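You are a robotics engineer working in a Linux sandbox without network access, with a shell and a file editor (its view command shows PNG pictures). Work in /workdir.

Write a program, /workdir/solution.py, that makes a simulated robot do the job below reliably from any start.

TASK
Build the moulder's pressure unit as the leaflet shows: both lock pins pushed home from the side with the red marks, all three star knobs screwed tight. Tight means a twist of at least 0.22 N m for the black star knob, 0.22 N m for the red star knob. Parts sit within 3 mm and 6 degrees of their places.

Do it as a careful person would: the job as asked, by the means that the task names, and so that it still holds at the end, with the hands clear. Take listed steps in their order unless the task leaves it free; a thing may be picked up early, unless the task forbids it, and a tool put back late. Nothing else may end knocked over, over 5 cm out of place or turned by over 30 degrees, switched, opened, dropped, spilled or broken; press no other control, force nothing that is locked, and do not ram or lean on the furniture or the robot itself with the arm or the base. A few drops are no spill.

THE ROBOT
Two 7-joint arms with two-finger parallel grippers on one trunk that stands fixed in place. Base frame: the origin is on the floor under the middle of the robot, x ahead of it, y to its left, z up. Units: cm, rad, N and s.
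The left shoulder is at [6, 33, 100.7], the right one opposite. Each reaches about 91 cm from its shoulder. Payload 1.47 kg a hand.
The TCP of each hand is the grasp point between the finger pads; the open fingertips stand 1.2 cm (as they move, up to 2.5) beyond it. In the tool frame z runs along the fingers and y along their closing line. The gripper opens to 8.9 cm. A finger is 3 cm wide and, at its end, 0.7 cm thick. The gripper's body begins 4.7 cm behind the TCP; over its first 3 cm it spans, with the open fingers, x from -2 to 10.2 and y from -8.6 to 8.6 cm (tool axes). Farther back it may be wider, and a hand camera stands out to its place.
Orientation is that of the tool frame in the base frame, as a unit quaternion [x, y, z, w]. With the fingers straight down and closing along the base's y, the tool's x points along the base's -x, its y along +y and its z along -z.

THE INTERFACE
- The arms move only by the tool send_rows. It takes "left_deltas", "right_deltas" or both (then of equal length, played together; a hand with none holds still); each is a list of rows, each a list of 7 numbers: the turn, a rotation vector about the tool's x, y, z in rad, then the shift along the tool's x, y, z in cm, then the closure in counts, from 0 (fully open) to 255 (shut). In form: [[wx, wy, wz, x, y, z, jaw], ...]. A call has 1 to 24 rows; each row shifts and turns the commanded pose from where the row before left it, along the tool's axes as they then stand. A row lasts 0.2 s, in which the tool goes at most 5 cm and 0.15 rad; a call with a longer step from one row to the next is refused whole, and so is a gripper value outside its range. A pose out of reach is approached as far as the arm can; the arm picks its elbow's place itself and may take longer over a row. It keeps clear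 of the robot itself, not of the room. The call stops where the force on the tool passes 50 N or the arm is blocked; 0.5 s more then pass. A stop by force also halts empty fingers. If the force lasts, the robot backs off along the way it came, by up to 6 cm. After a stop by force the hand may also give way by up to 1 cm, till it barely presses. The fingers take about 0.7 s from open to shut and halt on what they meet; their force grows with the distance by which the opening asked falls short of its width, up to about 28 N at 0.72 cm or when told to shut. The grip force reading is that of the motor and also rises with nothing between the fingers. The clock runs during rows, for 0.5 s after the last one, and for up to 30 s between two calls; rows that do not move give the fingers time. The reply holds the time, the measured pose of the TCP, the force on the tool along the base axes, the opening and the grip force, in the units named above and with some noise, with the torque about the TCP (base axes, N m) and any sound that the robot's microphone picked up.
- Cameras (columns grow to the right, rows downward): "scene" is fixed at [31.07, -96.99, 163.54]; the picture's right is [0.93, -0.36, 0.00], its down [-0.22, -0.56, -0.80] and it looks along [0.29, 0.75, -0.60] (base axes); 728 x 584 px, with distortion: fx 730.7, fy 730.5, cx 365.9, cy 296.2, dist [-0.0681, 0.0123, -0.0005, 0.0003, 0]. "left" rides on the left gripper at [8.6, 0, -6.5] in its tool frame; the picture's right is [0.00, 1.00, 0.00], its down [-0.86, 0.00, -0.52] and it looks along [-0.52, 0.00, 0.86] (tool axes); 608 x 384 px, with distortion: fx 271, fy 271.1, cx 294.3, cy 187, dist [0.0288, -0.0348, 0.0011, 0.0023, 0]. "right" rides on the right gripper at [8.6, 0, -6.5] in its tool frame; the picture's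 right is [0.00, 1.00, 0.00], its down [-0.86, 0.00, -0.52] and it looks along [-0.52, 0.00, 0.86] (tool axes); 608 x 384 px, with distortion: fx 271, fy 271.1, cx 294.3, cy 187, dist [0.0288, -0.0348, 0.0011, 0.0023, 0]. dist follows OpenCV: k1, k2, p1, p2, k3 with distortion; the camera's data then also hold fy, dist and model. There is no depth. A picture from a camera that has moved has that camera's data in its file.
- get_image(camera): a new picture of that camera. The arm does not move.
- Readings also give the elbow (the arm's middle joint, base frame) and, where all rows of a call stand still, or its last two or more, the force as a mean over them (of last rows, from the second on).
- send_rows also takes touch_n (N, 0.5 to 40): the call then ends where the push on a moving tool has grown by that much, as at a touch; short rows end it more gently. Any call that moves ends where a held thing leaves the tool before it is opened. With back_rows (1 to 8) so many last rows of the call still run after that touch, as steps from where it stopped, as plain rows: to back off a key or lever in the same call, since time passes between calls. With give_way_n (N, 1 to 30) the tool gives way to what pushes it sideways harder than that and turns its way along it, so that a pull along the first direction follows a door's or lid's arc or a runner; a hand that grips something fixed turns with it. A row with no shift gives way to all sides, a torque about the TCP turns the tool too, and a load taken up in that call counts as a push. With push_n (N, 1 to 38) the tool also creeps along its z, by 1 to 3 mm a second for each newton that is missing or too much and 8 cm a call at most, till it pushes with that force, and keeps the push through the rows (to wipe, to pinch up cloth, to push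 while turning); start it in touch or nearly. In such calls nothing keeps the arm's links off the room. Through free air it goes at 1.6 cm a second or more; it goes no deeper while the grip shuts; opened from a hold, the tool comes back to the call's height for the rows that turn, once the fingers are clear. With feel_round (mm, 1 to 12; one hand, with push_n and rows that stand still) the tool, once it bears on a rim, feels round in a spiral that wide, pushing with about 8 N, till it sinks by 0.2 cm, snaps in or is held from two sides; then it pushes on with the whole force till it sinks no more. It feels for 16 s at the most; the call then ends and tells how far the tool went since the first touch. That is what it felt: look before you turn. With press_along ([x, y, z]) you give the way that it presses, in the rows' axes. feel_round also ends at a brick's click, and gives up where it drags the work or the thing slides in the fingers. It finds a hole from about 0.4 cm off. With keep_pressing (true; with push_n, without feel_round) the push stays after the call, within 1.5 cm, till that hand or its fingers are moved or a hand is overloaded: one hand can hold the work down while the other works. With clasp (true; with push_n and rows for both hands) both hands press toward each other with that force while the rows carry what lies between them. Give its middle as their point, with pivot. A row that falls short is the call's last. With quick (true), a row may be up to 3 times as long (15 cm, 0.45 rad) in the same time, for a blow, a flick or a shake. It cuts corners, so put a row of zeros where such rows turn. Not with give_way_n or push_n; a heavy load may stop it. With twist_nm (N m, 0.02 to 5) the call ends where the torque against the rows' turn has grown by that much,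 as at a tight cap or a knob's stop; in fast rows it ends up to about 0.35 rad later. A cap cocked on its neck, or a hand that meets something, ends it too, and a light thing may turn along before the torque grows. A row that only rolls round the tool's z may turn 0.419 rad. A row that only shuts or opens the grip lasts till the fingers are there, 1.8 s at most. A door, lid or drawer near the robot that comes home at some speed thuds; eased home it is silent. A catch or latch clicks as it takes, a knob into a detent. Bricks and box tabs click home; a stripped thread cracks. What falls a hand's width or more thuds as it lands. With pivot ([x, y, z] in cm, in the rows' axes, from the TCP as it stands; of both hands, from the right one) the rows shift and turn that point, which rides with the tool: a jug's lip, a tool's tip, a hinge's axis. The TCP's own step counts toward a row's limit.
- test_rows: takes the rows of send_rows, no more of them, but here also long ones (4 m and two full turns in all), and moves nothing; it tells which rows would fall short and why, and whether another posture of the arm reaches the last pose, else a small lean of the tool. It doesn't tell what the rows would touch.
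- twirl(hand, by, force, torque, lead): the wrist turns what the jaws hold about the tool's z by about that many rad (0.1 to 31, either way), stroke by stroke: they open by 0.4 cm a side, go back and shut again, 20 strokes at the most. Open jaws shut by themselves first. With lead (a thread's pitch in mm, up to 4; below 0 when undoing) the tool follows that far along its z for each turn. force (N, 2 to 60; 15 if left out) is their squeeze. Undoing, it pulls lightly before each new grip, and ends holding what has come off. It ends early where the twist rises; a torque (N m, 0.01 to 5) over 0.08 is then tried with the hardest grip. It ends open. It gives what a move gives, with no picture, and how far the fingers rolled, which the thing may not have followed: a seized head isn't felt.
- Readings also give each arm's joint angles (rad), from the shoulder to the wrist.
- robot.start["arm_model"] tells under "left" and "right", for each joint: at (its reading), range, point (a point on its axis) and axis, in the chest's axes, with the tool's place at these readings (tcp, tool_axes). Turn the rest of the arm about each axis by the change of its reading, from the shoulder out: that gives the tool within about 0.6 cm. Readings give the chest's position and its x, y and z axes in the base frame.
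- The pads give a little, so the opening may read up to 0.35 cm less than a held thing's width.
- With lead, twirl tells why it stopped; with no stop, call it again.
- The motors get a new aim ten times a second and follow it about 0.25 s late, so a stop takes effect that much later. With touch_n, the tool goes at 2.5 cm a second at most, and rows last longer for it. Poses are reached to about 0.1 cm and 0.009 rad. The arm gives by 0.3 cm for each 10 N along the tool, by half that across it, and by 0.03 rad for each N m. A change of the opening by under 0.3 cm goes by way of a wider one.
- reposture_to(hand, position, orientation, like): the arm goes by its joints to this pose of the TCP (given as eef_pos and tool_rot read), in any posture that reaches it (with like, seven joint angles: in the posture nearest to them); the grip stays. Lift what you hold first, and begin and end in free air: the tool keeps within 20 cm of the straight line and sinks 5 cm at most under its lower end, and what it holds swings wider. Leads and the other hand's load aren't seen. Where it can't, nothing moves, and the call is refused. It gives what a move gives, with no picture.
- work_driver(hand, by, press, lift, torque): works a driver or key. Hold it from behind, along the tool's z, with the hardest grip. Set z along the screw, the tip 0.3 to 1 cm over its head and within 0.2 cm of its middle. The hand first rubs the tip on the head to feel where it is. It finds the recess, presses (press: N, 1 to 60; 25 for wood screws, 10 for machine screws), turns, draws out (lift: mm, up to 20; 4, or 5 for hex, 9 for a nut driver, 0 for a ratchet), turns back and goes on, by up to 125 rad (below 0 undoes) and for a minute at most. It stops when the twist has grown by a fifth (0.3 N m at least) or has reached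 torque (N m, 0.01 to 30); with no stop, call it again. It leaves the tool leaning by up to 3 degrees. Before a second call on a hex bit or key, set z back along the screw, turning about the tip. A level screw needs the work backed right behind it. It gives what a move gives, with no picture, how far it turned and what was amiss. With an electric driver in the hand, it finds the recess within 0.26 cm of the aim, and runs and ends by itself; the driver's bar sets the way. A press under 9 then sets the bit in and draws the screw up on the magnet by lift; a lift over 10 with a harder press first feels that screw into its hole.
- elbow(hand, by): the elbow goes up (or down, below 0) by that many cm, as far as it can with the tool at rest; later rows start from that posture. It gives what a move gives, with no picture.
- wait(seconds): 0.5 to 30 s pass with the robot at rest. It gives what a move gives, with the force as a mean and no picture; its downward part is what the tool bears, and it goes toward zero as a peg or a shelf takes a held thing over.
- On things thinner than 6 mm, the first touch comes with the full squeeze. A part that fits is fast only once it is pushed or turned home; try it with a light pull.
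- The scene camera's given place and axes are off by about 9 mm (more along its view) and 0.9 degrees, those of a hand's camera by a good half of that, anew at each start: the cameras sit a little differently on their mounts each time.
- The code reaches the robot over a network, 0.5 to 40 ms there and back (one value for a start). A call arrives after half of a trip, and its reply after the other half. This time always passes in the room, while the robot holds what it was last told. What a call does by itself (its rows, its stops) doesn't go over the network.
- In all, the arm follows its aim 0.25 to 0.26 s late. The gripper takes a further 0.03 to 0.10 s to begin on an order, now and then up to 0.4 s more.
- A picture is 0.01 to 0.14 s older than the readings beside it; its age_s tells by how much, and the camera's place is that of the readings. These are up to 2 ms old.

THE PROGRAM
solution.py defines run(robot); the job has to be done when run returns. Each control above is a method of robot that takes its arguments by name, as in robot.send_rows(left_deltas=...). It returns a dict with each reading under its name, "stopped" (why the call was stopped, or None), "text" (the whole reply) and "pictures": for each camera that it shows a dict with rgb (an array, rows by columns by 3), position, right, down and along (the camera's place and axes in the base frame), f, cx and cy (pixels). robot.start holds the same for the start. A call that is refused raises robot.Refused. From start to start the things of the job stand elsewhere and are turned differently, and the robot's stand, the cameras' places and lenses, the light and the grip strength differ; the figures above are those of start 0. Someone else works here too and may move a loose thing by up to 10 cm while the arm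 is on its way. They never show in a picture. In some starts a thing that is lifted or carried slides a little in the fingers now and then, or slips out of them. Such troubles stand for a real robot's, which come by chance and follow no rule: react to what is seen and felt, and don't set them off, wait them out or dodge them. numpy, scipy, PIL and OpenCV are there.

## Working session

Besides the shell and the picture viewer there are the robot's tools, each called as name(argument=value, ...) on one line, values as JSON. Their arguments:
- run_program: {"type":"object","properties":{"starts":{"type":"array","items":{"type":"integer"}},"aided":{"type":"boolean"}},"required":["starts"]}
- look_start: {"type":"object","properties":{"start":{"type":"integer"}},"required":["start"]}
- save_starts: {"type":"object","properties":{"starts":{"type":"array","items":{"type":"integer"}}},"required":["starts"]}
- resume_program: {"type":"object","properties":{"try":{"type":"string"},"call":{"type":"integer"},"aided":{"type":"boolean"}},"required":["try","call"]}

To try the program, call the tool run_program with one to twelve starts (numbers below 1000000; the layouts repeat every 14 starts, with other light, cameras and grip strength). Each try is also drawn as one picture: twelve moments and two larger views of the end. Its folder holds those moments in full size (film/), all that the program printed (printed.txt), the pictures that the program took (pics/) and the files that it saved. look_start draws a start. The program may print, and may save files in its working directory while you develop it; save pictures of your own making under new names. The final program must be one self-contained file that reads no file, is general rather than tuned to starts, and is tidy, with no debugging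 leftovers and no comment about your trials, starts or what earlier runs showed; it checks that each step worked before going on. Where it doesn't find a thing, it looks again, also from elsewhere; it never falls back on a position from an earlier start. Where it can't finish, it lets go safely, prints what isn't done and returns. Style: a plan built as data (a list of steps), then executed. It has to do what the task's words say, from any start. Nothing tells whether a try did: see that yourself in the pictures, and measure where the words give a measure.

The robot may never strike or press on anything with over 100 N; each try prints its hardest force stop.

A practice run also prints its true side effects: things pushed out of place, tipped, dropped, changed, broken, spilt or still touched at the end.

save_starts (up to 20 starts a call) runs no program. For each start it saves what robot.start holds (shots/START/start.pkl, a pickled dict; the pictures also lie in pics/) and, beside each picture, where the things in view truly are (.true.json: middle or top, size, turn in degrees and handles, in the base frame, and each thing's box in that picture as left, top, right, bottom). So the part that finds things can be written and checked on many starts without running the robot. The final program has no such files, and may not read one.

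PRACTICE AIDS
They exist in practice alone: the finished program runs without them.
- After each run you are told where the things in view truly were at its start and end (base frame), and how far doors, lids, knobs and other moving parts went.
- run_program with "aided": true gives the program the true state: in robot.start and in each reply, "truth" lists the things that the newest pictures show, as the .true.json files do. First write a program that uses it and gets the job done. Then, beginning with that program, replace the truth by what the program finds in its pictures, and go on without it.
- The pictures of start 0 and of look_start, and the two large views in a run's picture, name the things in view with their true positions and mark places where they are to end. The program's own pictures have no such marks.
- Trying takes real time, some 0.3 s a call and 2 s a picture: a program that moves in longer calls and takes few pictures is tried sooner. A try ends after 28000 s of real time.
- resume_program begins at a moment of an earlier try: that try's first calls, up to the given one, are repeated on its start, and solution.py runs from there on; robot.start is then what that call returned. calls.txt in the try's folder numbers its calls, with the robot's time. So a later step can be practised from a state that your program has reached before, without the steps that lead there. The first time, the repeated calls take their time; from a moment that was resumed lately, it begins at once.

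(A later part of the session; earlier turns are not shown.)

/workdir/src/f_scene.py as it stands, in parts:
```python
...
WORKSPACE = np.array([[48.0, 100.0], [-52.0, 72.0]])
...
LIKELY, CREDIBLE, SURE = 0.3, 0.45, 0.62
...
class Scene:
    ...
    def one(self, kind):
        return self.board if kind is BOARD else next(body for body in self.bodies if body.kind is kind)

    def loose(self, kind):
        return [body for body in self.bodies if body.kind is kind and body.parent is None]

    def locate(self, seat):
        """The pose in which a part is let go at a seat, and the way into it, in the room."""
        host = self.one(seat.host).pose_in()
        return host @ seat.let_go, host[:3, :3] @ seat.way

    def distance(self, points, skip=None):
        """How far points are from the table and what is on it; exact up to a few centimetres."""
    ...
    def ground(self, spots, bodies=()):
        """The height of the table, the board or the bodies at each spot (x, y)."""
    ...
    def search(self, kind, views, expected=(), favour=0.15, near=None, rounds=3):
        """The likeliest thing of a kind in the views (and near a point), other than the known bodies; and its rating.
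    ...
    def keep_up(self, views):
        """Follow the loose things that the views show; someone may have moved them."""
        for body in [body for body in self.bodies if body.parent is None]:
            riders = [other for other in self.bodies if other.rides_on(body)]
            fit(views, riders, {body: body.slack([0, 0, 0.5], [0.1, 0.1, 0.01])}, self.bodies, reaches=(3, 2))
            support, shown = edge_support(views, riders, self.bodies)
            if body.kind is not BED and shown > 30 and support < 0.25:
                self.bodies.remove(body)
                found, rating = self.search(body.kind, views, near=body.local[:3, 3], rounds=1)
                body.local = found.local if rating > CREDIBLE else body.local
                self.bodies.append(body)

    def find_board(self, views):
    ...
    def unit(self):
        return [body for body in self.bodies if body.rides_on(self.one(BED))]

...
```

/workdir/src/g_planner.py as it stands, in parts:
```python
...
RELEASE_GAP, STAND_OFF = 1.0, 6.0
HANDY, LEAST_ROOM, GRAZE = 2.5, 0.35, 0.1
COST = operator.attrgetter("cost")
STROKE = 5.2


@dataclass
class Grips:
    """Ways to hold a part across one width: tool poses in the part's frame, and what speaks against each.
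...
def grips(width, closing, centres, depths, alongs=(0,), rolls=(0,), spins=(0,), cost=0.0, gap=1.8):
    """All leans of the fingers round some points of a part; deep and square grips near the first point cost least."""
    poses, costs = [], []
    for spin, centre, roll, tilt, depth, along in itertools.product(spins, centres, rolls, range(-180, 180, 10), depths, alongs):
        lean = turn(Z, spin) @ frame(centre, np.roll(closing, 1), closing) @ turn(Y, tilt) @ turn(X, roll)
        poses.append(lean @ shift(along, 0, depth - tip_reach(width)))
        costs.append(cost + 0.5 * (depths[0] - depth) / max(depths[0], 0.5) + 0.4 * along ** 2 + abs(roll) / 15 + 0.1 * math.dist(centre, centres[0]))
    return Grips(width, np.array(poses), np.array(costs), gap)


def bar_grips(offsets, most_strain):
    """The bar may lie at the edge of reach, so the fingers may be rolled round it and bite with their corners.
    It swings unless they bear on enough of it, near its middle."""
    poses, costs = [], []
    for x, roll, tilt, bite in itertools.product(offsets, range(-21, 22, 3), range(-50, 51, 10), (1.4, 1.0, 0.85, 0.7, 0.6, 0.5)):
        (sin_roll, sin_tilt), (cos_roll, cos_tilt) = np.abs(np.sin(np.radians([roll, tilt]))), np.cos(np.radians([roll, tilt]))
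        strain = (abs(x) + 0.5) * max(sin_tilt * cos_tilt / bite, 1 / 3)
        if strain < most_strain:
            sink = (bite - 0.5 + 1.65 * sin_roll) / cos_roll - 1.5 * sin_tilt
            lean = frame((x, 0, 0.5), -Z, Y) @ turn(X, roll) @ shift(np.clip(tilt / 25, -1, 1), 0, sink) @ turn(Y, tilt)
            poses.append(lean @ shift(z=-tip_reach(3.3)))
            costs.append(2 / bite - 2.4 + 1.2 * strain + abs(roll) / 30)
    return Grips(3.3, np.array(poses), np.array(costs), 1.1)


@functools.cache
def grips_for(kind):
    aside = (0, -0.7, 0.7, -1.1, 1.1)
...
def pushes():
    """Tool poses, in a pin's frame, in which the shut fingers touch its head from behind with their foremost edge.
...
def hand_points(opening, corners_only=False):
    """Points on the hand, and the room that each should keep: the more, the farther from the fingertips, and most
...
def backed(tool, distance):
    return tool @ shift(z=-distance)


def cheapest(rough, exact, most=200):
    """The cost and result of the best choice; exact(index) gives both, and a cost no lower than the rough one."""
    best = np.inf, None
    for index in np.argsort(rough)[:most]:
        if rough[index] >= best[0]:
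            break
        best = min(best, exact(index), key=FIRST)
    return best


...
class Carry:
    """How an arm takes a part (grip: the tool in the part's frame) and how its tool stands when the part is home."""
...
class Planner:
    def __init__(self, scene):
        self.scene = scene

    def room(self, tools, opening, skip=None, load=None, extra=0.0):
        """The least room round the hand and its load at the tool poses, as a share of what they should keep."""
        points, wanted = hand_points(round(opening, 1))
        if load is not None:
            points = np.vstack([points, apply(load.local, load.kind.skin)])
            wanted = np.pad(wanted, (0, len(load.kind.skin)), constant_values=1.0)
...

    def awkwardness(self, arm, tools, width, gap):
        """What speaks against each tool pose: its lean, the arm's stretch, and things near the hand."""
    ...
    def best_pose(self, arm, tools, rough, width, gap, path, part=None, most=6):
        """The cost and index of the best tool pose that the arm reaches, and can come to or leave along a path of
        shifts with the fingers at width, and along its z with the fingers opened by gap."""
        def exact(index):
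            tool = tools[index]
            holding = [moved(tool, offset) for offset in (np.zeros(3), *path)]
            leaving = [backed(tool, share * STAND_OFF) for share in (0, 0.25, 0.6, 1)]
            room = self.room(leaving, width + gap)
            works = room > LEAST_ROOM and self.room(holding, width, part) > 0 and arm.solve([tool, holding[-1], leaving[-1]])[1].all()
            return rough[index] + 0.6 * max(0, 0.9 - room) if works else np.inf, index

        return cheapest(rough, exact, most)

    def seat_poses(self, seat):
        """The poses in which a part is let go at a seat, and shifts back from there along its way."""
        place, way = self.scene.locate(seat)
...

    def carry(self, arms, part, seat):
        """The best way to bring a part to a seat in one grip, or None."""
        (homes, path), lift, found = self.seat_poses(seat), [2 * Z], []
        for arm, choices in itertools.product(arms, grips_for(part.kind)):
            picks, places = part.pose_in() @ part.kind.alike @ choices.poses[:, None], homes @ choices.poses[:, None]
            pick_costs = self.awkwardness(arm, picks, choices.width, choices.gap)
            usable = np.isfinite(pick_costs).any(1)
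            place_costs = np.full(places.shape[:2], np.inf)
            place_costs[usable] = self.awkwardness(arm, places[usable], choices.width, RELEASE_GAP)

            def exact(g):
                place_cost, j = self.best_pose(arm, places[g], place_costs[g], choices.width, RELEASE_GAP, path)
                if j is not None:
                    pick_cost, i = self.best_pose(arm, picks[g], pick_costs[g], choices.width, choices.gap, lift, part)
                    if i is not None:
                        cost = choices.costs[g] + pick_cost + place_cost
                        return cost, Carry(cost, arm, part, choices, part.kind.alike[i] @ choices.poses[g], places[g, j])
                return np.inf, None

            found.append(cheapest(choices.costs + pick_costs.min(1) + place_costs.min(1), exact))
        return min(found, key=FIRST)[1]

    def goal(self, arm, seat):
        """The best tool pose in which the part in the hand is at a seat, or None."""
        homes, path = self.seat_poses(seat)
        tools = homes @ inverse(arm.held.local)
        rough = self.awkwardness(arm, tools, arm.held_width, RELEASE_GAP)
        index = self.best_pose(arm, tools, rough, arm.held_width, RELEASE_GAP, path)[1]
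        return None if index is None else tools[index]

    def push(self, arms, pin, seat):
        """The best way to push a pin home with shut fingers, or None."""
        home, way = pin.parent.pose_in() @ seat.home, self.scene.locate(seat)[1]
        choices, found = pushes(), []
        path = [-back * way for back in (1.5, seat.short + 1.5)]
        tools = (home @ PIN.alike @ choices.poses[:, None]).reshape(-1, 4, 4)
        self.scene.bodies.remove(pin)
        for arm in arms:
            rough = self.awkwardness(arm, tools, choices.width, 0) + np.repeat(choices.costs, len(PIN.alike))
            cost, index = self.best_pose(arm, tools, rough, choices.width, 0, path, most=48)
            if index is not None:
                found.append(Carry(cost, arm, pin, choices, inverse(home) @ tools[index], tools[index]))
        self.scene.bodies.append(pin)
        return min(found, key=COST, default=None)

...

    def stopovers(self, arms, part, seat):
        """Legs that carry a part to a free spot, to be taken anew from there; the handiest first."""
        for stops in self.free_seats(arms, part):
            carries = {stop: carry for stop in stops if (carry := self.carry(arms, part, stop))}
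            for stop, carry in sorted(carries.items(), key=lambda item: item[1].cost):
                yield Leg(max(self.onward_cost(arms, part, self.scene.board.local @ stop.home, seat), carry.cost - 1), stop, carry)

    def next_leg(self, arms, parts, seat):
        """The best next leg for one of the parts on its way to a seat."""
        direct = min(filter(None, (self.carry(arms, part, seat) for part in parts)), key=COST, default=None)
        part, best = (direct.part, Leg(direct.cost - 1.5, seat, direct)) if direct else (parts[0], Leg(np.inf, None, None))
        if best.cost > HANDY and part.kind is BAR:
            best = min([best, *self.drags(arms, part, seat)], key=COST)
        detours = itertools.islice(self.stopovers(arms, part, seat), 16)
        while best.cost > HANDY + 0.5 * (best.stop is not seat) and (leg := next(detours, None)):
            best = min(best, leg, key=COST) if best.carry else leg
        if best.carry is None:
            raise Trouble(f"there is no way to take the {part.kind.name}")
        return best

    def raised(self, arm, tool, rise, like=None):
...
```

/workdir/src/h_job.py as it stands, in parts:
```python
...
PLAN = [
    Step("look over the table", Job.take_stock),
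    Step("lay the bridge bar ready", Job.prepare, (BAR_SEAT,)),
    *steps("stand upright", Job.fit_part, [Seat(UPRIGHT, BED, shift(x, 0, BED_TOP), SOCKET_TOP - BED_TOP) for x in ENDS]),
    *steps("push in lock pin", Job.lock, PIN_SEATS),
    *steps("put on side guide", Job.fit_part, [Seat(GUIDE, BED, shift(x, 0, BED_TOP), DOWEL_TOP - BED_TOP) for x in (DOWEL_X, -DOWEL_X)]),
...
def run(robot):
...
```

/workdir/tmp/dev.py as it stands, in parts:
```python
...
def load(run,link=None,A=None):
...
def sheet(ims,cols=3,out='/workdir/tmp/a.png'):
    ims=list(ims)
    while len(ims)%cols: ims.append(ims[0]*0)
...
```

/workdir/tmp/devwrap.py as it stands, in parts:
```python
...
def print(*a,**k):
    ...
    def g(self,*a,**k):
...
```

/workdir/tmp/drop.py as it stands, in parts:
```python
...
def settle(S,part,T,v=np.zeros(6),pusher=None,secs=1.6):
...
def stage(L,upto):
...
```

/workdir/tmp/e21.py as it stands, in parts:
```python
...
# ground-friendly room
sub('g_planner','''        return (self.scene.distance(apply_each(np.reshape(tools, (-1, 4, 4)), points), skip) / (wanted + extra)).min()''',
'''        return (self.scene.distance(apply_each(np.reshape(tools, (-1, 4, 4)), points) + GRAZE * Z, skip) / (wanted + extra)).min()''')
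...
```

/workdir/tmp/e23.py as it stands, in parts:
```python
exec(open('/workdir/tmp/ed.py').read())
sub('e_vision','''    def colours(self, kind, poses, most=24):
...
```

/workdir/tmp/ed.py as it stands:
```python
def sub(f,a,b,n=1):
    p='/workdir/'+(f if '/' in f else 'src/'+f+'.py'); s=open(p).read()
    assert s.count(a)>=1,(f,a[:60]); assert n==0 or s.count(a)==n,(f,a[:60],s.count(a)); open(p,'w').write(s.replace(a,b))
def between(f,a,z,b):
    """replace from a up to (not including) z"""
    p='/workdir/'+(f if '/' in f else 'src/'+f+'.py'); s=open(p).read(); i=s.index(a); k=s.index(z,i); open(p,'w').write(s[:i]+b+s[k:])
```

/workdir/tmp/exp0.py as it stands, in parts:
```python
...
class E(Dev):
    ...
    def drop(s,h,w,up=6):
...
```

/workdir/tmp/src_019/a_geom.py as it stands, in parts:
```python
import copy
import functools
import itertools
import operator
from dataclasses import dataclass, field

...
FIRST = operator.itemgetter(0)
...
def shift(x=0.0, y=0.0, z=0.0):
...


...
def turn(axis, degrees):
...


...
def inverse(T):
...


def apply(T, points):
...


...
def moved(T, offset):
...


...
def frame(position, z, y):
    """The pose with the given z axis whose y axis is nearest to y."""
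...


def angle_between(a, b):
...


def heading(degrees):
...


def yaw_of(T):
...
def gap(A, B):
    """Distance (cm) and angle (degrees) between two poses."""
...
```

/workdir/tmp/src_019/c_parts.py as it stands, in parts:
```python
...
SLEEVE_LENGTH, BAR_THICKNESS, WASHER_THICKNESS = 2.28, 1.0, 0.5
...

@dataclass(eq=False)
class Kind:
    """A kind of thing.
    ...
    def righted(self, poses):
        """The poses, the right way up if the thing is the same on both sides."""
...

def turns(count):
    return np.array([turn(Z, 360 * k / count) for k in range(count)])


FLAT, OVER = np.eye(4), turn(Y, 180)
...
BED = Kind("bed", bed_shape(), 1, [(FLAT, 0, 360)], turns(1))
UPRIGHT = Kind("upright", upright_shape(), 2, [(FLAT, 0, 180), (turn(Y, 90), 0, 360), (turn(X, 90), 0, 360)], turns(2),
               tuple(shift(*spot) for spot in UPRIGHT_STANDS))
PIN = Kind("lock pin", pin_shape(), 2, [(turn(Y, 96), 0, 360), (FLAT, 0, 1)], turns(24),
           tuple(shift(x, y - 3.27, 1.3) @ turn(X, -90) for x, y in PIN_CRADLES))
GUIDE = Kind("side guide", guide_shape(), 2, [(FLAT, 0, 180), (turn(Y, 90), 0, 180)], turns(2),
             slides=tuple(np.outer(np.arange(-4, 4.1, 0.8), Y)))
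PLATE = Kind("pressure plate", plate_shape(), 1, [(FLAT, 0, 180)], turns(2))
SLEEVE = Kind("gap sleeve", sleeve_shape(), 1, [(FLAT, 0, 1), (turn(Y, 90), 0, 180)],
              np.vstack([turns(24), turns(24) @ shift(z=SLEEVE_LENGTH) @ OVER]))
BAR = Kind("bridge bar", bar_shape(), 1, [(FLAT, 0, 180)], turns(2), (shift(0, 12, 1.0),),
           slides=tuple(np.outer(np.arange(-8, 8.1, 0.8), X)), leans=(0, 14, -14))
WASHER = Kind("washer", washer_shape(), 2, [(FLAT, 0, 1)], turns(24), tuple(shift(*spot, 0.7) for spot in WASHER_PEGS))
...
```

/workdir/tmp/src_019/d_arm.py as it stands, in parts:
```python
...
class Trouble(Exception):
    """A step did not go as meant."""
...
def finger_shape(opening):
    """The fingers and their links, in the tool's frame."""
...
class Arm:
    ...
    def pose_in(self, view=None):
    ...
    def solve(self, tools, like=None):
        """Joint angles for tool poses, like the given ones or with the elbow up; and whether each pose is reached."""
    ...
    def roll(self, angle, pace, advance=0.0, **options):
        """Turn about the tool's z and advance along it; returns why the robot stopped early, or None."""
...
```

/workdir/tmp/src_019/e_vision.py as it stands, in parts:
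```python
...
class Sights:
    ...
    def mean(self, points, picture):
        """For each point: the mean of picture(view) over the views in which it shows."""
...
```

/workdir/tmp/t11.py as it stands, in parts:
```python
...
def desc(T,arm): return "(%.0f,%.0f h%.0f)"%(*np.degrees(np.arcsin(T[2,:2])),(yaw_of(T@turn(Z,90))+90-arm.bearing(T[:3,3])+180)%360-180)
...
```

```bash
cd /workdir && export OMP_NUM_THREADS=1 OPENBLAS_NUM_THREADS=1 && python - <<'E'
exec(open('tmp/ed.py').read())
sub('a_geom','import copy\nimport functools\nimport itertools\nimport operator\nfrom dataclasses import dataclass, field','import contextlib\nimport copy\nimport functools\nimport itertools\nimport math\nimport operator\nfrom dataclasses import dataclass, field, replace')
sub('g_planner',"frame(centre, np.roll(closing, 1), closing) @ turn(Y, tilt) @ turn(X, roll)","frame(centre, X if closing[2] else -Z, closing) @ turn(X, roll) @ turn(Y, tilt)")
between('g_planner','@functools.cache\ndef grips_for','@functools.cache\ndef pushes','''def usual_grips(kind):
    if kind is UPRIGHT:
        return [grips(width, closing, on_axis(6.0), (1.3, 0.6), ASIDE[:3]) for width, closing in ((1.8, X), (2.6, Y))]
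    if kind is PIN:
        return [grips(1.4, Y, on_axis(0.6), (0.9, 0.6, 0.35), ASIDE)]
    if kind is GUIDE:
        return [grips(1.6, X, [(0, y, 1.6) for y in (0, -2, 2, -3, 3, -4, 4)], (1.2, 0.7, 0.3), rolls=(0, -10, 10))]
    if kind is PLATE:
        return [grips(2.37, Y, on_axis(3.0), (0.9, 0.5, 0.2), ASIDE[:3], spins=range(0, 180, 15))]
    if kind is SLEEVE:
        return [grips(1.8, Y, on_axis(1.5), (1.0, 0.6, 0.3), ASIDE)]
    if kind is BAR:
        return [bar_grips((0, -1, 1, -2, 2), 1.3)]
    if kind is WASHER:
        return [grips(2.6, Y, on_axis(0.25), (0.6, 0.35, 0.15, 0.03), ASIDE)]
    return [grips(4.15, Y, on_axis(2.0), (1.2, 0.7, 0.4), (0, -0.5, 0.5)), grips(2.0, Y, on_axis(0.6), (0.7, 0.4), ASIDE[1:], cost=0.5)]


def other_grips(kind):
    """Grips for a part that lies awkwardly."""
    if kind is UPRIGHT:
        return [grips(width, closing, on_axis(5, 6.3, 3.5, 2, 1), (1.0, 0.5, 0.1), ASIDE) for width, closing in ((1.8, X), (2.6, Y))]
    if kind is PIN:
        return [grips(0.56, Y, on_axis(2.9, 3.7, 4.5), (0.6, 0.3, 0.15), ASIDE, cost=1),
                *(grips(5.3, closing, on_axis(2.65), (0.6, 0.25), ASIDE[:3], cost=1) for closing in (Z, -Z))]
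    if kind is GUIDE:
        return [grips(2.18, Z, [(0, y, 1.09) for y in (0, -2, 2, -3.5, 3.5, -5, 5)], (0.6, 0.2, -0.2, -0.5))]
    if kind is PLATE:
        return [grips(0.75, Y, on_axis(6.5, 7.5), (1.2, 0.6), spins=range(0, 180, 15), cost=1)]
    if kind is SLEEVE:
        return [grips(SLEEVE_LENGTH, Z, on_axis(SLEEVE_LENGTH / 2), (0.7, 0.3), ASIDE[:3], cost=1)]
    return [bar_grips((-3, 3, -4, 4), 1.7)] if kind is BAR else []


@functools.cache
def grips_for(kind):
    """The usual grips; then, at more cost, the others, and all of them with the fingers barely open."""
    usual, other = usual_grips(kind), other_grips(kind)
    return usual + [replace(g, costs=g.costs + 1.5) for g in other] + [replace(g, costs=g.costs + 2.5, gap=0.6) for g in usual + other]


''')
sub('g_planner',"def bar_grips(",'''def on_axis(*heights):
    return [(0, 0, z) for z in heights]


def bar_grips(''')
sub('g_planner',"STROKE = 5.2\n","STROKE = 5.2\nASIDE = (0, -0.7, 0.7, -1.1, 1.1)\n")
between('g_planner','    def carry(self','    def goal(self','''    def pick_costs(self, arm, part, choices):
        """The tool poses of some grips on a part as it lies, by grip and by like turn, and what speaks against each."""
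        key = arm, choices, part.local.tobytes()
        if key not in self.picks:
            tools = part.local @ part.kind.alike @ choices.poses[:, None]
            self.picks[key] = tools, self.awkwardness(arm, tools, choices.width, choices.gap)
        return self.picks[key]

    def carry(self, arms, part, seat):
        """The best way to bring a part to a seat in one grip, or None."""
        (homes, path), best = self.seat_poses(seat), (np.inf, None)
        for choices, arm in itertools.product(grips_for(part.kind), arms):
            if choices.costs.min() >= best[0]:
                continue
            (picks, pick_costs), places = self.pick_costs(arm, part, choices), homes @ choices.poses[:, None]
            usable = choices.costs + pick_costs.min(1) < best[0]
            place_costs = np.full(places.shape[:2], np.inf)
            with self.scene.without(part):
                place_costs[usable] = self.awkwardness(arm, places[usable], choices.width, RELEASE_GAP)

            def exact(g):
                pick_cost, i = self.best_pose(arm, picks[g], pick_costs[g], choices.width, choices.gap, [2 * Z], part)
                if i is not None:
                    with self.scene.without(part):
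                        place_cost, j = self.best_pose(arm, places[g], place_costs[g], choices.width, RELEASE_GAP, path)
                    if j is not None:
                        cost = choices.costs[g] + pick_cost + place_cost
                        return cost, Carry(cost, arm, part, choices, part.kind.alike[i] @ choices.poses[g], places[g, j])
                return np.inf, None

            best = cheapest(choices.costs + pick_costs.min(1) + place_costs.min(1), exact, best=best)
        return best[1]

''')
sub('g_planner','''def cheapest(rough, exact, most=200):''','''def cheapest(rough, exact, most=100, best=(np.inf, None)):''')
sub('g_planner',"    best = np.inf, None\n    for index","    for index")
sub('g_planner',"@dataclass\nclass Grips:","@dataclass(eq=False)\nclass Grips:")
sub('g_planner',"        self.scene = scene\n","        self.scene = scene\n        self.picks = {}\n")
sub('g_planner',"        direct = min(filter","        self.picks.clear()\n        direct = min(filter")
between('g_planner','        self.scene.bodies.remove(pin)','        return min(found, key=COST','''        for arm in arms:
            with self.scene.without(pin):
                rough = self.awkwardness(arm, tools, choices.width, 0) + np.repeat(choices.costs, len(PIN.alike))
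                cost, index = self.best_pose(arm, tools, rough, choices.width, 0, path, most=48)
            if index is not None:
                found.append(Carry(cost, arm, pin, choices, inverse(home) @ tools[index], tools[index]))
''')
sub('f_scene','''    def locate(self, seat):''','''    @contextlib.contextmanager
    def without(self, part):
        bodies, self.bodies = self.bodies, [body for body in self.bodies if body is not part]
        try:
            yield
        finally:
            self.bodies = bodies

    def locate(self, seat):''')
sub('f_scene','''                self.bodies.remove(body)
                found, rating = self.search(body.kind, views, near=body.local[:3, 3], rounds=1)
                body.local = found.local if rating > CREDIBLE else body.local
                self.bodies.append(body)
''','''                with self.without(body):
                    found, rating = self.search(body.kind, views, near=body.local[:3, 3], rounds=1)
                body.local = found.local if rating > CREDIBLE else body.local
''')
sub('c_parts','''def turns(count):
    return np.array([turn(Z, 360 * k / count) for k in range(count)])
''','''def turns(count, over=None):
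    """So many even turns about z; and as many upside down, for a thing of a given height."""
    upright = np.array([turn(Z, 360 * k / count) for k in range(count)])
    return upright if over is None else np.vstack([upright, upright @ shift(z=over) @ OVER])
''')
sub('c_parts','''[(FLAT, 0, 180), (turn(Y, 90), 0, 180)], turns(2),
             slides''','''[(FLAT, 0, 180), (turn(X, 90), 0, 180), (turn(Y, 90), 0, 180)], turns(2, 2.18),
             slides''')
sub('c_parts','''[(FLAT, 0, 1), (turn(Y, 90), 0, 180)],
              np.vstack([turns(24), turns(24) @ shift(z=SLEEVE_LENGTH) @ OVER]))''','''[(FLAT, 0, 1), (turn(Y, 90), 0, 180)], turns(24, SLEEVE_LENGTH))''')
E
cat > tmp/t42.py <<'E'
# planner on dropped parts
exec(open('/workdir/tmp/drop.py').read().split("if __name__=='__main__':\n    out")[0])
D=pickle.load(open('/workdir/tmp/drops.pkl','rb'))
def gd(c): return f"{c.arm.side[0]}{c.cost:.1f}w{c.grips.width}g{c.grips.gap}"
def case(key):
    A,S,seat=stage(*key[:2]); part=S.loose(seat.kind)[0]; part.local=part.kind.righted(D[key][None])[0]
    for other in S.loose(seat.kind)[1:]: other.parent=S.board; other.local=inverse(S.board.local)@other.local
    return A,S,seat,part
def where(S,part):
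    T=inverse(S.one(BED).local)@part.local; return f"bed{apply(T,part.kind.shape.middle).round(1)} x{part.local[0,3]:.0f} t{angle_between(T[:3,2],Z):.0f}"
def trial(key):
    A,S,seat,part=case(key); P=Planner(S); AR=list(A.values()); o=where(S,part)+' '
    for k in range(6):
        if part.local[2,3]<70: return None,o
        try: leg=P.next_leg(AR,[part],seat)
        except Trouble as t: return False,o+'NONE'
        c=leg.carry; o+=gd(c)
        if leg.stop is seat: return True,o
        if leg.stop is None:
            if c.grips.width<0.2:
                t0=part.local@c.grip; part.local=settle(S,part,part.local,pusher=(finger_shape(0),[t0,c.goal]),secs=.7)
            else: part.local=settle(S,part,moved(c.goal@inverse(c.grip),.2*Z),secs=.7)
            part.local=part.kind.righted(part.local[None])[0]; o+=f' SHOVE {where(S,part)} '
        else: part.local=S.board.local@leg.stop.home; o+=f' via t{angle_between(part.local[:3,2],Z):.0f} '
    return False,o+'LOOP'
if __name__=='__main__':
  steps,seeds=eval(sys.argv[1]),eval(sys.argv[2])
  for upto in steps:
    res=[]; t00=time.time()
    for key in [k for k in D if k[1]==upto and k[2] in seeds]:
        t0=time.time(); ok,o=trial(key); res.append((ok,'via' in o,'SHOVE' in o))
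        if ok is False or len(sys.argv)>3: print('   ',key,o,'%.0fs'%(time.time()-t0),flush=True)
    print(PLAN[upto].name,'ok',sum(r[0] is True for r in res),'fail',sum(r[0] is False for r in res),'via',sum(r[1] for r in res),'shove',sum(r[2] for r in res),'%.0fs'%(time.time()-t00),flush=True)
E
(timeout 560 python tmp/t42.py 3,5,7,8,10 0, > tmp/o1.txt 2>&1 &  timeout 560 python tmp/t42.py 9,12,14,15 0, > tmp/o2.txt 2>&1; wait); cat tmp/o1.txt tmp/o2.txt | cut -c1-200
```

```text
    (4, 3, 0) bed[-8.9 -6.5  2.8] x57 t90 NONE 30s
stand upright 2 ok 13 fail 1 via 7 shove 0 338s
    (1, 5, 0) bed[12.8 -5.3  0.6] x58 t96 NONE 17s
    (6, 5, 0) bed[14.1 -1.1  0.6] x61 t96 NONE 16s
    (8, 5, 0) bed[-4.8 -4.   1.9] x59 t93 NONE 18s
    (9, 5, 0) bed[-13.9  -7.4   0.6] x61 t96 NONE 11s
    (11, 5, 0) bed[ 6.2 43.4 -0.4] x57 t96 NONE 7s
push in lock pin 2 ok 9 fail 5 via 2 shove 0 165s
    (1, 7, 0) bed[-29.8  -0.1   0.8] x65 t90 NONE 10s
```

```bash
cd /workdir && export OMP_NUM_THREADS=1 OPENBLAS_NUM_THREADS=1 && cat > tmp/t43.py <<'E'
exec(open('/workdir/tmp/t42.py').read().split("if __name__=='__main__':\n  steps")[0])
for key in eval(sys.argv[1]):
    A,S,seat,part=case(key); P=Planner(S); AR=list(A.values()); pts=apply(part.local,part.kind.skin)
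    print(key,where(S,part),'axis',(inverse(S.one(BED).local)@part.local)[:3,2],'near',{b.kind.name[-6:]:round(float(d),1) for b in [S.board,*S.bodies] if b is not part and (d:=b.kind.shape.distance(apply(inverse(b.pose_in()),pts)).min())<2})
    for ch in grips_for(part.kind):
        o=f"   w{ch.width} g{ch.gap} n{len(ch.poses)}"
        for arm in AR:
            t0=time.time(); tools,c=P.pick_costs(arm,part,ch); t1=time.time(); tot=c+ch.costs[:,None]
            cost,i=P.best_pose(arm,tools.reshape(-1,4,4),tot.ravel(),ch.width,ch.gap,[2*Z],part,60)
            o+=f" | {arm.side[0]} rough {np.isfinite(c).sum()} min {tot.min():.1f} exact {cost:.1f} {t1-t0:.1f}s {time.time()-t1:.1f}s"
        print(o)
E
python tmp/t43.py '[(1,7,0),(11,5,0),(1,5,0),(8,5,0),(4,3,0)]'
```

```text
(1, 7, 0) bed[-29.8  -0.1   0.8] x65 t90 axis [1.   0.01 0.  ] near {'board': -0.0, ' plate': 0.4}
   w1.6 g1.8 n2268 | l rough 0 min inf exact inf 0.0s 0.0s | r rough 0 min inf exact inf 0.0s 0.0s
   w2.18 g1.8 n1008 | l rough 36 min 2.4 exact inf 0.2s 0.7s | r rough 0 min inf exact inf 0.0s 0.0s
   w1.6 g0.6 n2268 | l rough 0 min inf exact inf 0.0s 0.0s | r rough 0 min inf exact inf 0.0s 0.0s
   w2.18 g0.6 n1008 | l rough 36 min 3.3 exact inf 0.2s 0.7s | r rough 0 min inf exact inf 0.0s 0.0s
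(11, 5, 0) bed[ 6.2 43.4 -0.4] x57 t96 axis [-0.79 -0.61 -0.1 ] near {'r knob': 0.1}
   w1.4 g1.8 n540 | l rough 0 min inf exact inf 0.0s 0.0s | r rough 2 min 2.7 exact inf 0.3s 0.0s
   w0.56 g1.8 n1620 | l rough 0 min inf exact inf 0.0s 0.0s | r rough 0 min inf exact inf 1.1s 0.0s
   w5.3 g1.8 n216 | l rough 0 min inf exact inf 0.1s 0.0s | r rough 0 min inf exact inf 0.4s 0.0s
   w5.3 g1.8 n216 | l rough 0 min inf exact inf 0.1s 0.0s | r rough 0 min inf exact inf 0.3s 0.0s
   w1.4 g0.6 n540 | l rough 0 min inf exact inf 0.0s 0.0s | r rough 2 min 5.3 exact inf 0.3s 0.1s
   w0.56 g0.6 n1620 | l rough 0 min inf exact inf 0.0s 0.0s | r rough 0 min inf exact inf 1.1s 0.0s
   w5.3 g0.6 n216 | l rough 0 min inf exact inf 0.1s 0.0s | r rough 0 min inf exact inf 0.5s 0.0s
   w5.3 g0.6 n216 | l rough 0 min inf exact inf 0.1s 0.0s | r rough 0 min inf exact inf 0.4s 0.0s
(1, 5, 0) bed[12.8 -5.3  0.6] x58 t96 axis [-0.19  0.98 -0.1 ] near {'board': 0.0, 'bed': 0.0}
   w1.4 g1.8 n540 | l rough 5 min 1.4 exact inf 0.3s 0.1s | r rough 5 min 1.4 exact inf 0.3s 0.1s
   w0.56 g1.8 n1620 | l rough 0 min inf exact inf 0.9s 0.0s | r rough 0 min inf exact inf 1.0s 0.0s
   w5.3 g1.8 n216 | l rough 0 min inf exact inf 0.3s 0.0s | r rough 0 min inf exact inf 0.5s 0.0s
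   w5.3 g1.8 n216 | l rough 0 min inf exact inf 0.3s 0.0s | r rough 0 min inf exact inf 0.6s 0.0s
   w1.4 g0.6 n540 | l rough 5 min 3.9 exact inf 0.4s 0.1s | r rough 5 min 3.9 exact inf 0.4s 0.1s
   w0.56 g0.6 n1620 | l rough 0 min inf exact inf 0.9s 0.0s | r rough 0 min inf exact inf 1.1s 0.0s
   w5.3 g0.6 n216 | l rough 0 min inf exact inf 0.3s 0.0s | r rough 0 min inf exact inf 0.5s 0.0s
   w5.3 g0.6 n216 | l rough 0 min inf exact inf 0.3s 0.0s | r rough 0 min inf exact inf 0.5s 0.0s
(8, 5, 0) bed[-4.8 -4.   1.9] x59 t93 axis [ 0.58  0.81 -0.06] near {'board': 1.3, 'bed': 0.0}
   w1.4 g1.8 n540 | l rough 2 min 1.1 exact inf 0.4s 0.0s | r rough 2 min 1.1 exact inf 0.2s 0.0s
   w0.56 g1.8 n1620 | l rough 2 min 4.0 exact inf 1.3s 0.0s | r rough 0 min inf exact inf 0.7s 0.0s
   w5.3 g1.8 n216 | l rough 0 min inf exact inf 0.5s 0.0s | r rough 0 min inf exact inf 0.2s 0.0s
   w5.3 g1.8 n216 | l rough 0 min inf exact inf 0.5s 0.0s | r rough 0 min inf exact inf 0.2s 0.0s
   w1.4 g0.6 n540 | l rough 2 min 3.6 exact inf 0.4s 0.0s | r rough 2 min 3.6 exact inf 0.2s 0.0s
   w0.56 g0.6 n1620 | l rough 4 min 4.9 exact inf 1.2s 0.1s | r rough 2 min 5.3 exact inf 0.7s 0.0s
   w5.3 g0.6 n216 | l rough 0 min inf exact inf 0.5s 0.0s | r rough 0 min inf exact inf 0.2s 0.0s
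   w5.3 g0.6 n216 | l rough 0 min inf exact inf 0.4s 0.0s | r rough 0 min inf exact inf 0.2s 0.0s
(4, 3, 0) bed[-8.9 -6.5  2.8] x57 t90 axis [-0.43 -0.9   0.  ] near {'board': 1.3, 'bed': -0.0}
   w1.8 g1.8 n216 | l rough 0 min inf exact inf 0.0s 0.0s | r rough 0 min inf exact inf 0.0s 0.0s
   w2.6 g1.8 n216 | l rough 0 min inf exact inf 0.0s 0.0s | r rough 0 min inf exact inf 0.0s 0.0s
   w1.8 g1.8 n2700 | l rough 0 min inf exact inf 0.0s 0.0s | r rough 0 min inf exact inf 0.0s 0.0s
   w2.6 g1.8 n2700 | l rough 11 min 4.5 exact inf 0.3s 0.2s | r rough 2 min 6.0 exact inf 0.0s 0.0s
   w1.8 g0.6 n216 | l rough 0 min inf exact inf 0.0s 0.0s | r rough 0 min inf exact inf 0.0s 0.0s
   w2.6 g0.6 n216 | l rough 6 min 5.5 exact inf 0.0s 0.1s | r rough 1 min 6.8 exact inf 0.0s 0.0s
   w1.8 g0.6 n2700 | l rough 0 min inf exact inf 0.0s 0.0s | r rough 0 min inf exact inf 0.0s 0.0s
   w2.6 g0.6 n2700 | l rough 53 min 5.5 exact inf 0.3s 1.2s | r rough 5 min 6.7 exact inf 0.0s 0.1s
```

```bash
cd /workdir && export OMP_NUM_THREADS=1 OPENBLAS_NUM_THREADS=1 && cat > tmp/t44.py <<'E'
exec(open('/workdir/tmp/t42.py').read().split("if __name__=='__main__':\n  steps")[0])
def top(S,part,tool=None,opening=0,half=14,px=13):
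    c=apply(part.local,part.kind.shape.middle); g=np.arange(-half,half,1/px*2)
    spots=np.stack(np.meshgrid(c[0]-g,c[1]-g,indexing='ij'),-1).reshape(-1,2)
    h=S.ground(spots,[S.board,*S.bodies]).reshape(len(g),-1)
    with S.without(part): h0=S.ground(spots,[S.board,*S.bodies]).reshape(len(g),-1)
    im=cv2.applyColorMap(np.clip(np.sqrt(h-74)*72,0,255).astype(np.uint8),cv2.COLORMAP_VIRIDIS); im[h>h0+.01,2]=255
    im[(spots[:,0]<50.5).reshape(h.shape)]=0
    return cv2.resize(im,None,fx=2,fy=2,interpolation=cv2.INTER_NEAREST)
if __name__=='__main__':
  ims=[]
  for key in eval(sys.argv[1]):
    A,S,seat,part=case(key); P=Planner(S); AR=list(A.values()); im=top(S,part); cv2.putText(im,str(key),(5,20),0,.6,(255,255,255),1); ims.append(im)
    if len(sys.argv)>2:
      for ch in grips_for(part.kind):
        for arm in AR[:1]:
            tools,c=P.pick_costs(arm,part,ch); tot=(c+ch.costs[:,None]).ravel(); k=tot.argmin()
            if np.isfinite(tot[k]):
                T=tools.reshape(-1,4,4)[k]; pts,w=hand_points(round(ch.width+ch.gap,1)); r=[]
                for sh in (0,.25,.6,1):
                    d=S.distance(apply(backed(T,sh*6),pts)+.1*Z)/w; r.append((round(d.min(),2),pts[d.argmin()].round(1).tolist()))
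                print(key,ch.width,ch.gap,desc(T,arm),min(r),'hold %.2f'%P.room([T,moved(T,2*Z)],ch.width,part),arm.solve([T,moved(T,2*Z),backed(T,6)])[1])
  sheet(ims,5)
E
python tmp/t44.py '[(1,7,0),(11,5,0),(1,5,0),(8,5,0),(4,3,0)]' v
```

```text
(1, 7, 0) 2.18 1.8 (0,0 h-1) (np.float64(-0.69), [-1.5, 2.8, 1.8]) hold -0.70 [ True  True  True]
(1, 7, 0) 2.18 0.6 (0,0 h-1) (np.float64(-0.65), [1.5, 2.2, 1.3]) hold -0.70 [ True  True  True]
(1, 5, 0) 1.4 1.8 (24,-0 h50) (np.float64(-0.99), [-0.5, -1.6, 2.5]) hold -0.85 [ True  True  True]
(1, 5, 0) 1.4 0.6 (24,-0 h50) (np.float64(-1.07), [-0.5, -1.8, 2.5]) hold -0.85 [ True  True  True]
(8, 5, 0) 1.4 1.8 (7,-7 h-18) (np.float64(0.05), [-0.5, 2.4, 2.5]) hold -0.54 [ True  True  True]
(8, 5, 0) 0.56 1.8 (7,8 h-17) (np.float64(-0.8), [-0.3, -5.4, -4.1]) hold -0.72 [ True  True  True]
(8, 5, 0) 1.4 0.6 (7,-7 h-18) (np.float64(-0.05), [1.0, -1.0, 1.9]) hold -0.54 [ True  True  True]
(8, 5, 0) 0.56 0.6 (7,8 h-17) (np.float64(-0.71), [0.3, -5.9, -4.3]) hold -0.72 [ True  True  True]
(4, 3, 0) 2.6 1.8 (24,37 h-5) (np.float64(-0.67), [-0.5, -3.0, 2.3]) hold 0.31 [ True  True  True]
(4, 3, 0) 2.6 0.6 (16,37 h-5) (np.float64(-0.74), [-0.5, -2.4, 2.5]) hold -0.40 [ True  True  True]
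(4, 3, 0) 2.6 0.6 (24,37 h-5) (np.float64(-0.66), [-0.5, -2.4, 2.5]) hold -0.30 [ True  True  True]
```

View /workdir/tmp/a.png

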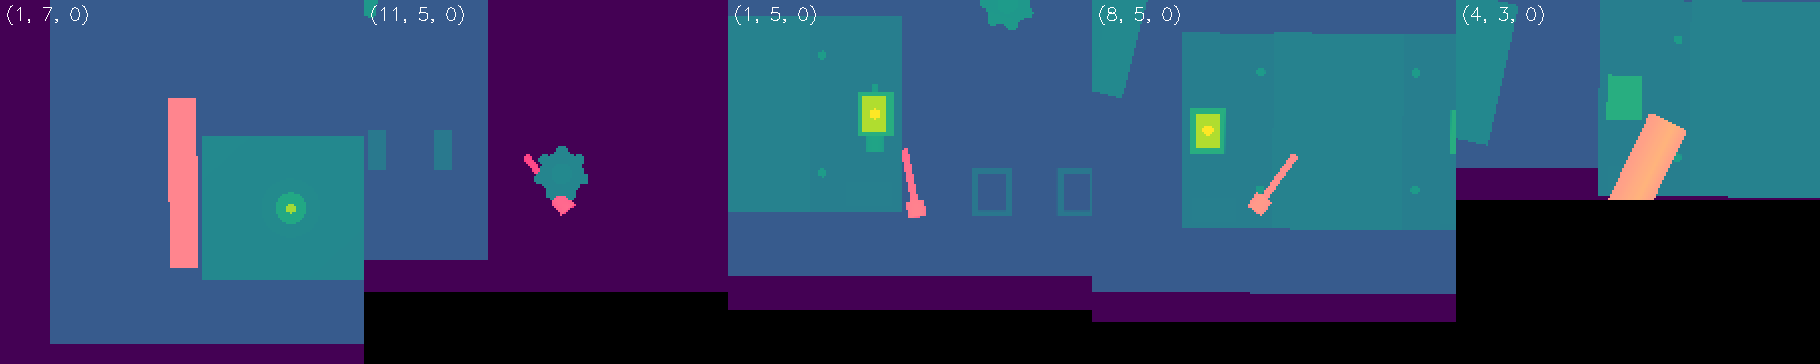

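```bash
cd /workdir && export OMP_NUM_THREADS=1 OPENBLAS_NUM_THREADS=1 && python - <<'E'
exec(open('tmp/ed.py').read())
sub('g_planner',"""            tools = part.local @ part.kind.alike @ choices.poses[:, None]
""","""            level = frame(part.local[:3, 3], part.local[:3, 2], np.cross(Z, part.local[:3, 2]) + 0.05 * Y)
            tools = (level if part.kind.round else part.local) @ part.kind.alike @ choices.poses[:, None]
""")
sub('g_planner',"part.kind.alike[i] @ choices.poses[g], places[g, j])","inverse(part.local) @ picks[g, i], places[g, j])")
between('g_planner','''        def exact(index):
            tool = tools[index]''','        return cheapest(rough, exact, most)','''        def exact(index):
            tool = tools[index]
            holding = [moved(tool, offset) for offset in (np.zeros(3), *path)]
            leaving = [backed(tool, share * STAND_OFF) for share in (0, 0.25, 0.6, 1)]
            room = self.room(leaving, width + gap)
            if room < LEAST_ROOM or self.room(holding, width, part) < 0 or not arm.solve([tool, holding[-1], leaving[-1]])[1].all():
                rough[index] = np.inf
            return rough[index] + 0.6 * max(0, 0.9 - room), index

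''')
sub('g_planner','''shifts with the fingers at width, and along its z with the fingers opened by gap."""''','''shifts with the fingers at width, and along its z with the fingers opened by gap. Strikes out poses that fail."""''')
sub('g_planner',"(0, -2, 2, -3.5, 3.5, -5, 5)]","(0, -2, 2, -3.5, 3.5, -4.7, 4.7, -5.7, 5.7)]")
sub('g_planner','''    def stopovers(self''','''    def shove(self, arms, part):
        """The best way to push a part with shut fingers to where it has more room, or None."""
        scene, choices, skin, best = self.scene, pushes(), apply(part.local, part.kind.skin), (np.inf, None)
        things = np.vstack([apply(body.pose_in(), body.kind.skin) for body in scene.bodies if body is not part])
        things = KDTree(things[things[:, 2] > skin[:, 2].min() + 0.3, :2])
        lengthwise = np.linalg.svd((skin - skin.mean(0))[:, :2], full_matrices=False)[2][0]
        angles = np.r_[yaw_of(scene.one(BED).local) + np.arange(0, 360, 30), np.degrees(math.atan2(*lengthwise[::-1])) + np.arange(0, 360, 90)]
        offsets = np.array([length * heading(angle) for angle in angles for length in (2, 4, 7)])

        def drawback(offset):
            end = skin.mean(0) + offset
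            track = skin + np.linspace(0, 1, 12)[1:, None, None] * offset + 0.3 * Z
            if scene.distance(track, part).min() < -0.15 or end[0] < min(WORKSPACE[0, 0] + 7, skin[:, 0].mean()):
                return np.inf
            room = np.minimum(things.query((skin + offset)[:, :2])[0], 3)
            stretch = min(np.linalg.norm((end - arm.shoulder)[:2]) for arm in arms)
            return 12 - 2 * room.mean() - 2 * room.min() + 0.1 * np.linalg.norm(offset) + 0.5 * max(0, stretch - 70)

        rough = np.array([drawback(offset) for offset in offsets])

        def exact(index):
            way = unit(offsets[index])
            across, found = np.cross(way, Z), []
            strip = skin[np.abs((skin - skin.mean(0)) @ across) < 0.8]
            rear = strip[strip @ way < (strip @ way).min() + 0.3].mean(0)
            starts = [frame(rear - back * way + aside * across, way, across) @ turn(Z, roll)
                      for back, aside, roll in itertools.product((0.6, 1.2), (0, -0.6, 0.6), (0, -20, 20))]
            tools = (np.array(starts)[:, None] @ choices.poses).reshape(-1, 4, 4)
            path = [share * (offsets[index] + 0.8 * way) for share in (0.25, 0.5, 0.75, 1)]
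            for arm in arms:
                costs = self.awkwardness(arm, tools, choices.width, 0) + np.tile(choices.costs, len(starts))
                cost, i = self.best_pose(arm, tools, costs, choices.width, 0, path, part, 30)
                if i is not None:
                    cost = rough[index] + 0.3 * cost
                    found.append((cost, Carry(cost, arm, part, choices, inverse(part.local) @ tools[i], moved(tools[i], path[-1]))))
            return min(found, key=FIRST, default=(np.inf, None))

        return cheapest(rough, exact, 24)[1]

    def stopovers(self''')
sub('g_planner',"""        if best.carry is None:
            raise Trouble(f"there is no way to take the {part.kind.name}")
        return best
""","""        best.carry = best.carry or self.shove(arms, part)
        if best.carry is None:
            raise Trouble(f"there is no way to take the {part.kind.name}")
        return best
""")
sub('g_planner',"skin, best = self.scene, pushes(), apply(part.local, part.kind.skin), (np.inf, None)","skin = self.scene, pushes(), apply(part.local, part.kind.skin)")
E
(timeout 570 python tmp/t42.py 3,5,7 0, v > tmp/o1.txt 2>&1 &  timeout 570 python tmp/t42.py 9,12,8 0, v > tmp/o2.txt 2>&1; wait); cat tmp/o1.txt tmp/o2.txt | cut -c1-200
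```

```text
    (0, 3, 0) bed[-9.8 -0.1  9.2] x65 t0 l0.0w1.8g1.8 3s
    (1, 3, 0) bed[ 28.7 -11.6   1.1] x59 t102 l5.4w2.6g1.8 via t0 l0.0w2.6g1.8 20s
    (2, 3, 0) bed[19.1 -9.   1.3] x62 t90 r4.1w1.8g1.8 30s
    (3, 3, 0) bed[12.9 25.   1.1] x59 t102 l5.7w2.6g1.8 via t0 r0.6w2.6g1.8 25s
    (4, 3, 0) bed[-8.9 -6.5  2.8] x57 t90 l7.4w0.1g1.8 SHOVE bed[-5.9 -0.6  2.3] x63 t91 l3.2w2.6g1.8 via t90 l5.0w2.6g1.8 via t0 r0.0w1.8g1.8 108s
    (5, 3, 0) bed[-10.6  -9.4   2. ] x56 t108 r6.0w1.8g1.8 13s
    (6, 3, 0) bed[-2.9 -5.3  2.8] x64 t90 l5.4w1.8g1.8 via t0 l0.1w1.8g1.8 23s
    (7, 3, 0) bed[-10.2   9.2   2.1] x69 t109 l0.6w1.8g1.8 via t90 l3.8w1.8g1.8 24s
    (8, 3, 0) bed[-1.8 -6.4  2.8] x64 t90 l4.3w1.8g1.8 12s
    (9, 3, 0) bed[ 15.3 -11.8   1.3] x59 t90 l4.3w1.8g1.8 14s
    (10, 3, 0) bed[-6.2 -9.   1.9] x66 t106 l5.6w2.6g1.8 via t0 l0.0w1.8g1.8 22s
    (11, 3, 0) bed[-10.7   9.6   2. ] x74 t107 l1.6w1.8g1.8 via t90 l4.0w1.8g1.8 17s
    (12, 3, 0) bed[-10.    0.2   9.2] x70 t0 l0.0w1.8g1.8 0s
    (13, 3, 0) bed[-13.9   0.3   3.3] x64 t124 l3.2w2.6g1.8 via t90 l5.1w2.6g1.8 via t0 l0.0w2.6g1.8 61s
stand upright 2 ok 14 fail 0 via 8 shove 1 373s
    (0, 5, 0) bed[-22.4  -0.6   0.6] x63 t96 r4.1w0.56g1.8 via t96 r2.8w1.4g1.8 51s
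    (1, 5, 0) bed[12.8 -5.3  0.6] x58 t96 l0.9w0.1g1.8 SHOVE bed[15.6 -1.1  0.6] x64 t96 r2.6w1.4g1.8 25s
    (2, 5, 0) bed[-13.1  -4.4   1.4] x55 t114 r1.9w1.4g1.8 2s
    (3, 5, 0) bed[13.3 39.3  0.4] x55 t101 r1.0w1.4g1.8 via t96 l2.5w1.4g1.8 26s
    (4, 5, 0) bed[20.7  0.7  1.3] x56 t90 r1.7w1.4g1.8 2s
    (5, 5, 0) bed[-11.2 -10.    0.6] x55 t96 l1.1w1.4g1.8 1s
    (6, 5, 0) bed[14.1 -1.1  0.6] x61 t96 NONE 49s
    (7, 5, 0) bed[49.1 -0.4 -0.4] x67 t96 r2.0w1.4g1.8 0s
    (8, 5, 0) bed[-4.8 -4.   1.9] x59 t93 l1.0w0.1g1.8 SHOVE bed[-1.4 -5.1  2. ] x58 t96 l1.5w1.4g1.8 34s
    (0, 9, 0) bed[-4.3 -1.2  5.6] x65 t90 r3.1w2.28g1.8 via t90 r4.4w1.8g1.8 235s
    (1, 9, 0) bed[5.3 1.3 5.6] x66 t90 l0.7w1.8g1.8 via t90 l4.3w1.8g1.8 192s
    (2, 9, 0) bed[ 14.7 -12.3   1.4] x61 t51 r1.6w1.8g1.8 3s
```

```bash
cd /workdir && export OMP_NUM_THREADS=1 OPENBLAS_NUM_THREADS=1 && cat > tmp/t45.py <<'E'
exec(open('/workdir/tmp/t42.py').read().split("if __name__=='__main__':\n  steps")[0])
import cProfile,pstats
cProfile.run('print(trial(eval(sys.argv[1])))','/tmp/p'+sys.argv[1][1]); s=pstats.Stats('/tmp/p'+sys.argv[1][1]); import io; b=io.StringIO(); s.stream=b; s.sort_stats('cumtime').print_stats(22)
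for l in b.getvalue().splitlines()[7:]: print(l[:46],l.split('/')[-1][-40:])
E
(python tmp/t45.py '(1,9,0)' > tmp/o1.txt 2>&1 & python tmp/t45.py '(0,5,0)' > tmp/o2.txt 2>&1; wait); cat tmp/o1.txt; head -16 tmp/o2.txt
```

```text
(True, 'bed[5.3 1.3 5.6] x66 t90 l0.7w1.8g1.8 via t90 l4.3w1.8g1.8')
   ncalls  tottime  percall  cumtime  percall  mtime  percall filename:lineno(function)
        1    0.000    0.000  192.828  192.828   192.828 {built-in method builtins.exec}
        1    0.000    0.000  192.828  192.828  0  192.828  192.828 <string>:1(<module>)
        1    0.000    0.000  192.828  192.828  000  192.828  192.828 <string>:11(trial)
        2    0.000    0.000  192.819   96.409  g_planner.py:348(next_leg)
       70    0.918    0.013  192.622    2.752  g_planner.py:204(carry)
     2624   44.748    0.017  175.731    0.067  f_scene.py:121(distance)
 1216/118    0.003    0.000  172.213    1.459     1.459 {built-in method builtins.next}
       34    0.002    0.000  172.212    5.065  g_planner.py:341(stopovers)
       32    0.000    0.000  161.488    5.046  g_planner.py:280(onward_cost)
      608    1.415    0.002  127.937    0.210  g_planner.py:160(awkwardness)
      368    0.538    0.001  111.473    0.303  g_planner.py:195(pick_costs)
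    39885   33.556    0.001   85.489    0.002  b_shape.py:113(distance)
   462915   65.780    0.000   65.780    0.000  ethod 'reduce' of 'numpy.ufunc' objects}
  830/368    0.023    0.000   62.416    0.170  g_planner.py:119(cheapest)
      261    0.011    0.000   62.400    0.239  g_planner.py:216(exact)
      462    0.002    0.000   62.375    0.135  g_planner.py:176(best_pose)
     1110    0.039    0.000   62.342    0.056  g_planner.py:179(exact)
     2016    0.461    0.000   56.035    0.028  g_planner.py:152(room)
   200575    0.302    0.000   34.550    0.000  method 'max' of 'numpy.ndarray' objects}
   200575    0.141    0.000   34.247    0.000  _methods.py:41(_amax)
    40548   25.471    0.001   25.545    0.001  a_geom.py:58(apply)
1405/1213    0.005    0.000   20.606    0.017      0.017 {built-in method builtins.min}
 
 
(True, 'bed[-22.4  -0.6   0.6] x63 t96 r4.1w0.56g1.8 via t96 r2.8w1.4g1.8')
   ncalls  tottime  percall  cumtime  percall  mtime  percall filename:lineno(function)
        1    0.000    0.000   64.075   64.075    64.075 {built-in method builtins.exec}
        1    0.000    0.000   64.075   64.075  0   64.075   64.075 <string>:1(<module>)
        1    0.000    0.000   64.075   64.075  000   64.075   64.075 <string>:11(trial)
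        2    0.001    0.001   64.066   32.033  g_planner.py:348(next_leg)
       40    0.947    0.024   63.746    1.594  g_planner.py:204(carry)
     1271   12.664    0.010   49.774    0.039  f_scene.py:121(distance)
  1236/87    0.003    0.000   49.001    0.563     0.563 {built-in method builtins.next}
       17    0.001    0.000   49.000    2.882  g_planner.py:341(stopovers)
       16    0.000    0.000   33.417    2.089  g_planner.py:280(onward_cost)
      540    0.422    0.001   31.162    0.058  g_planner.py:160(awkwardness)
  780/446    0.015    0.000   29.322    0.066  g_planner.py:119(cheapest)
      182    0.010    0.000   29.303    0.161  g_planner.py:216(exact)
      334    0.002    0.000   29.274    0.088  g_planner.py:176(best_pose)
      397    0.017    0.000   29.257    0.074  g_planner.py:179(exact)
```

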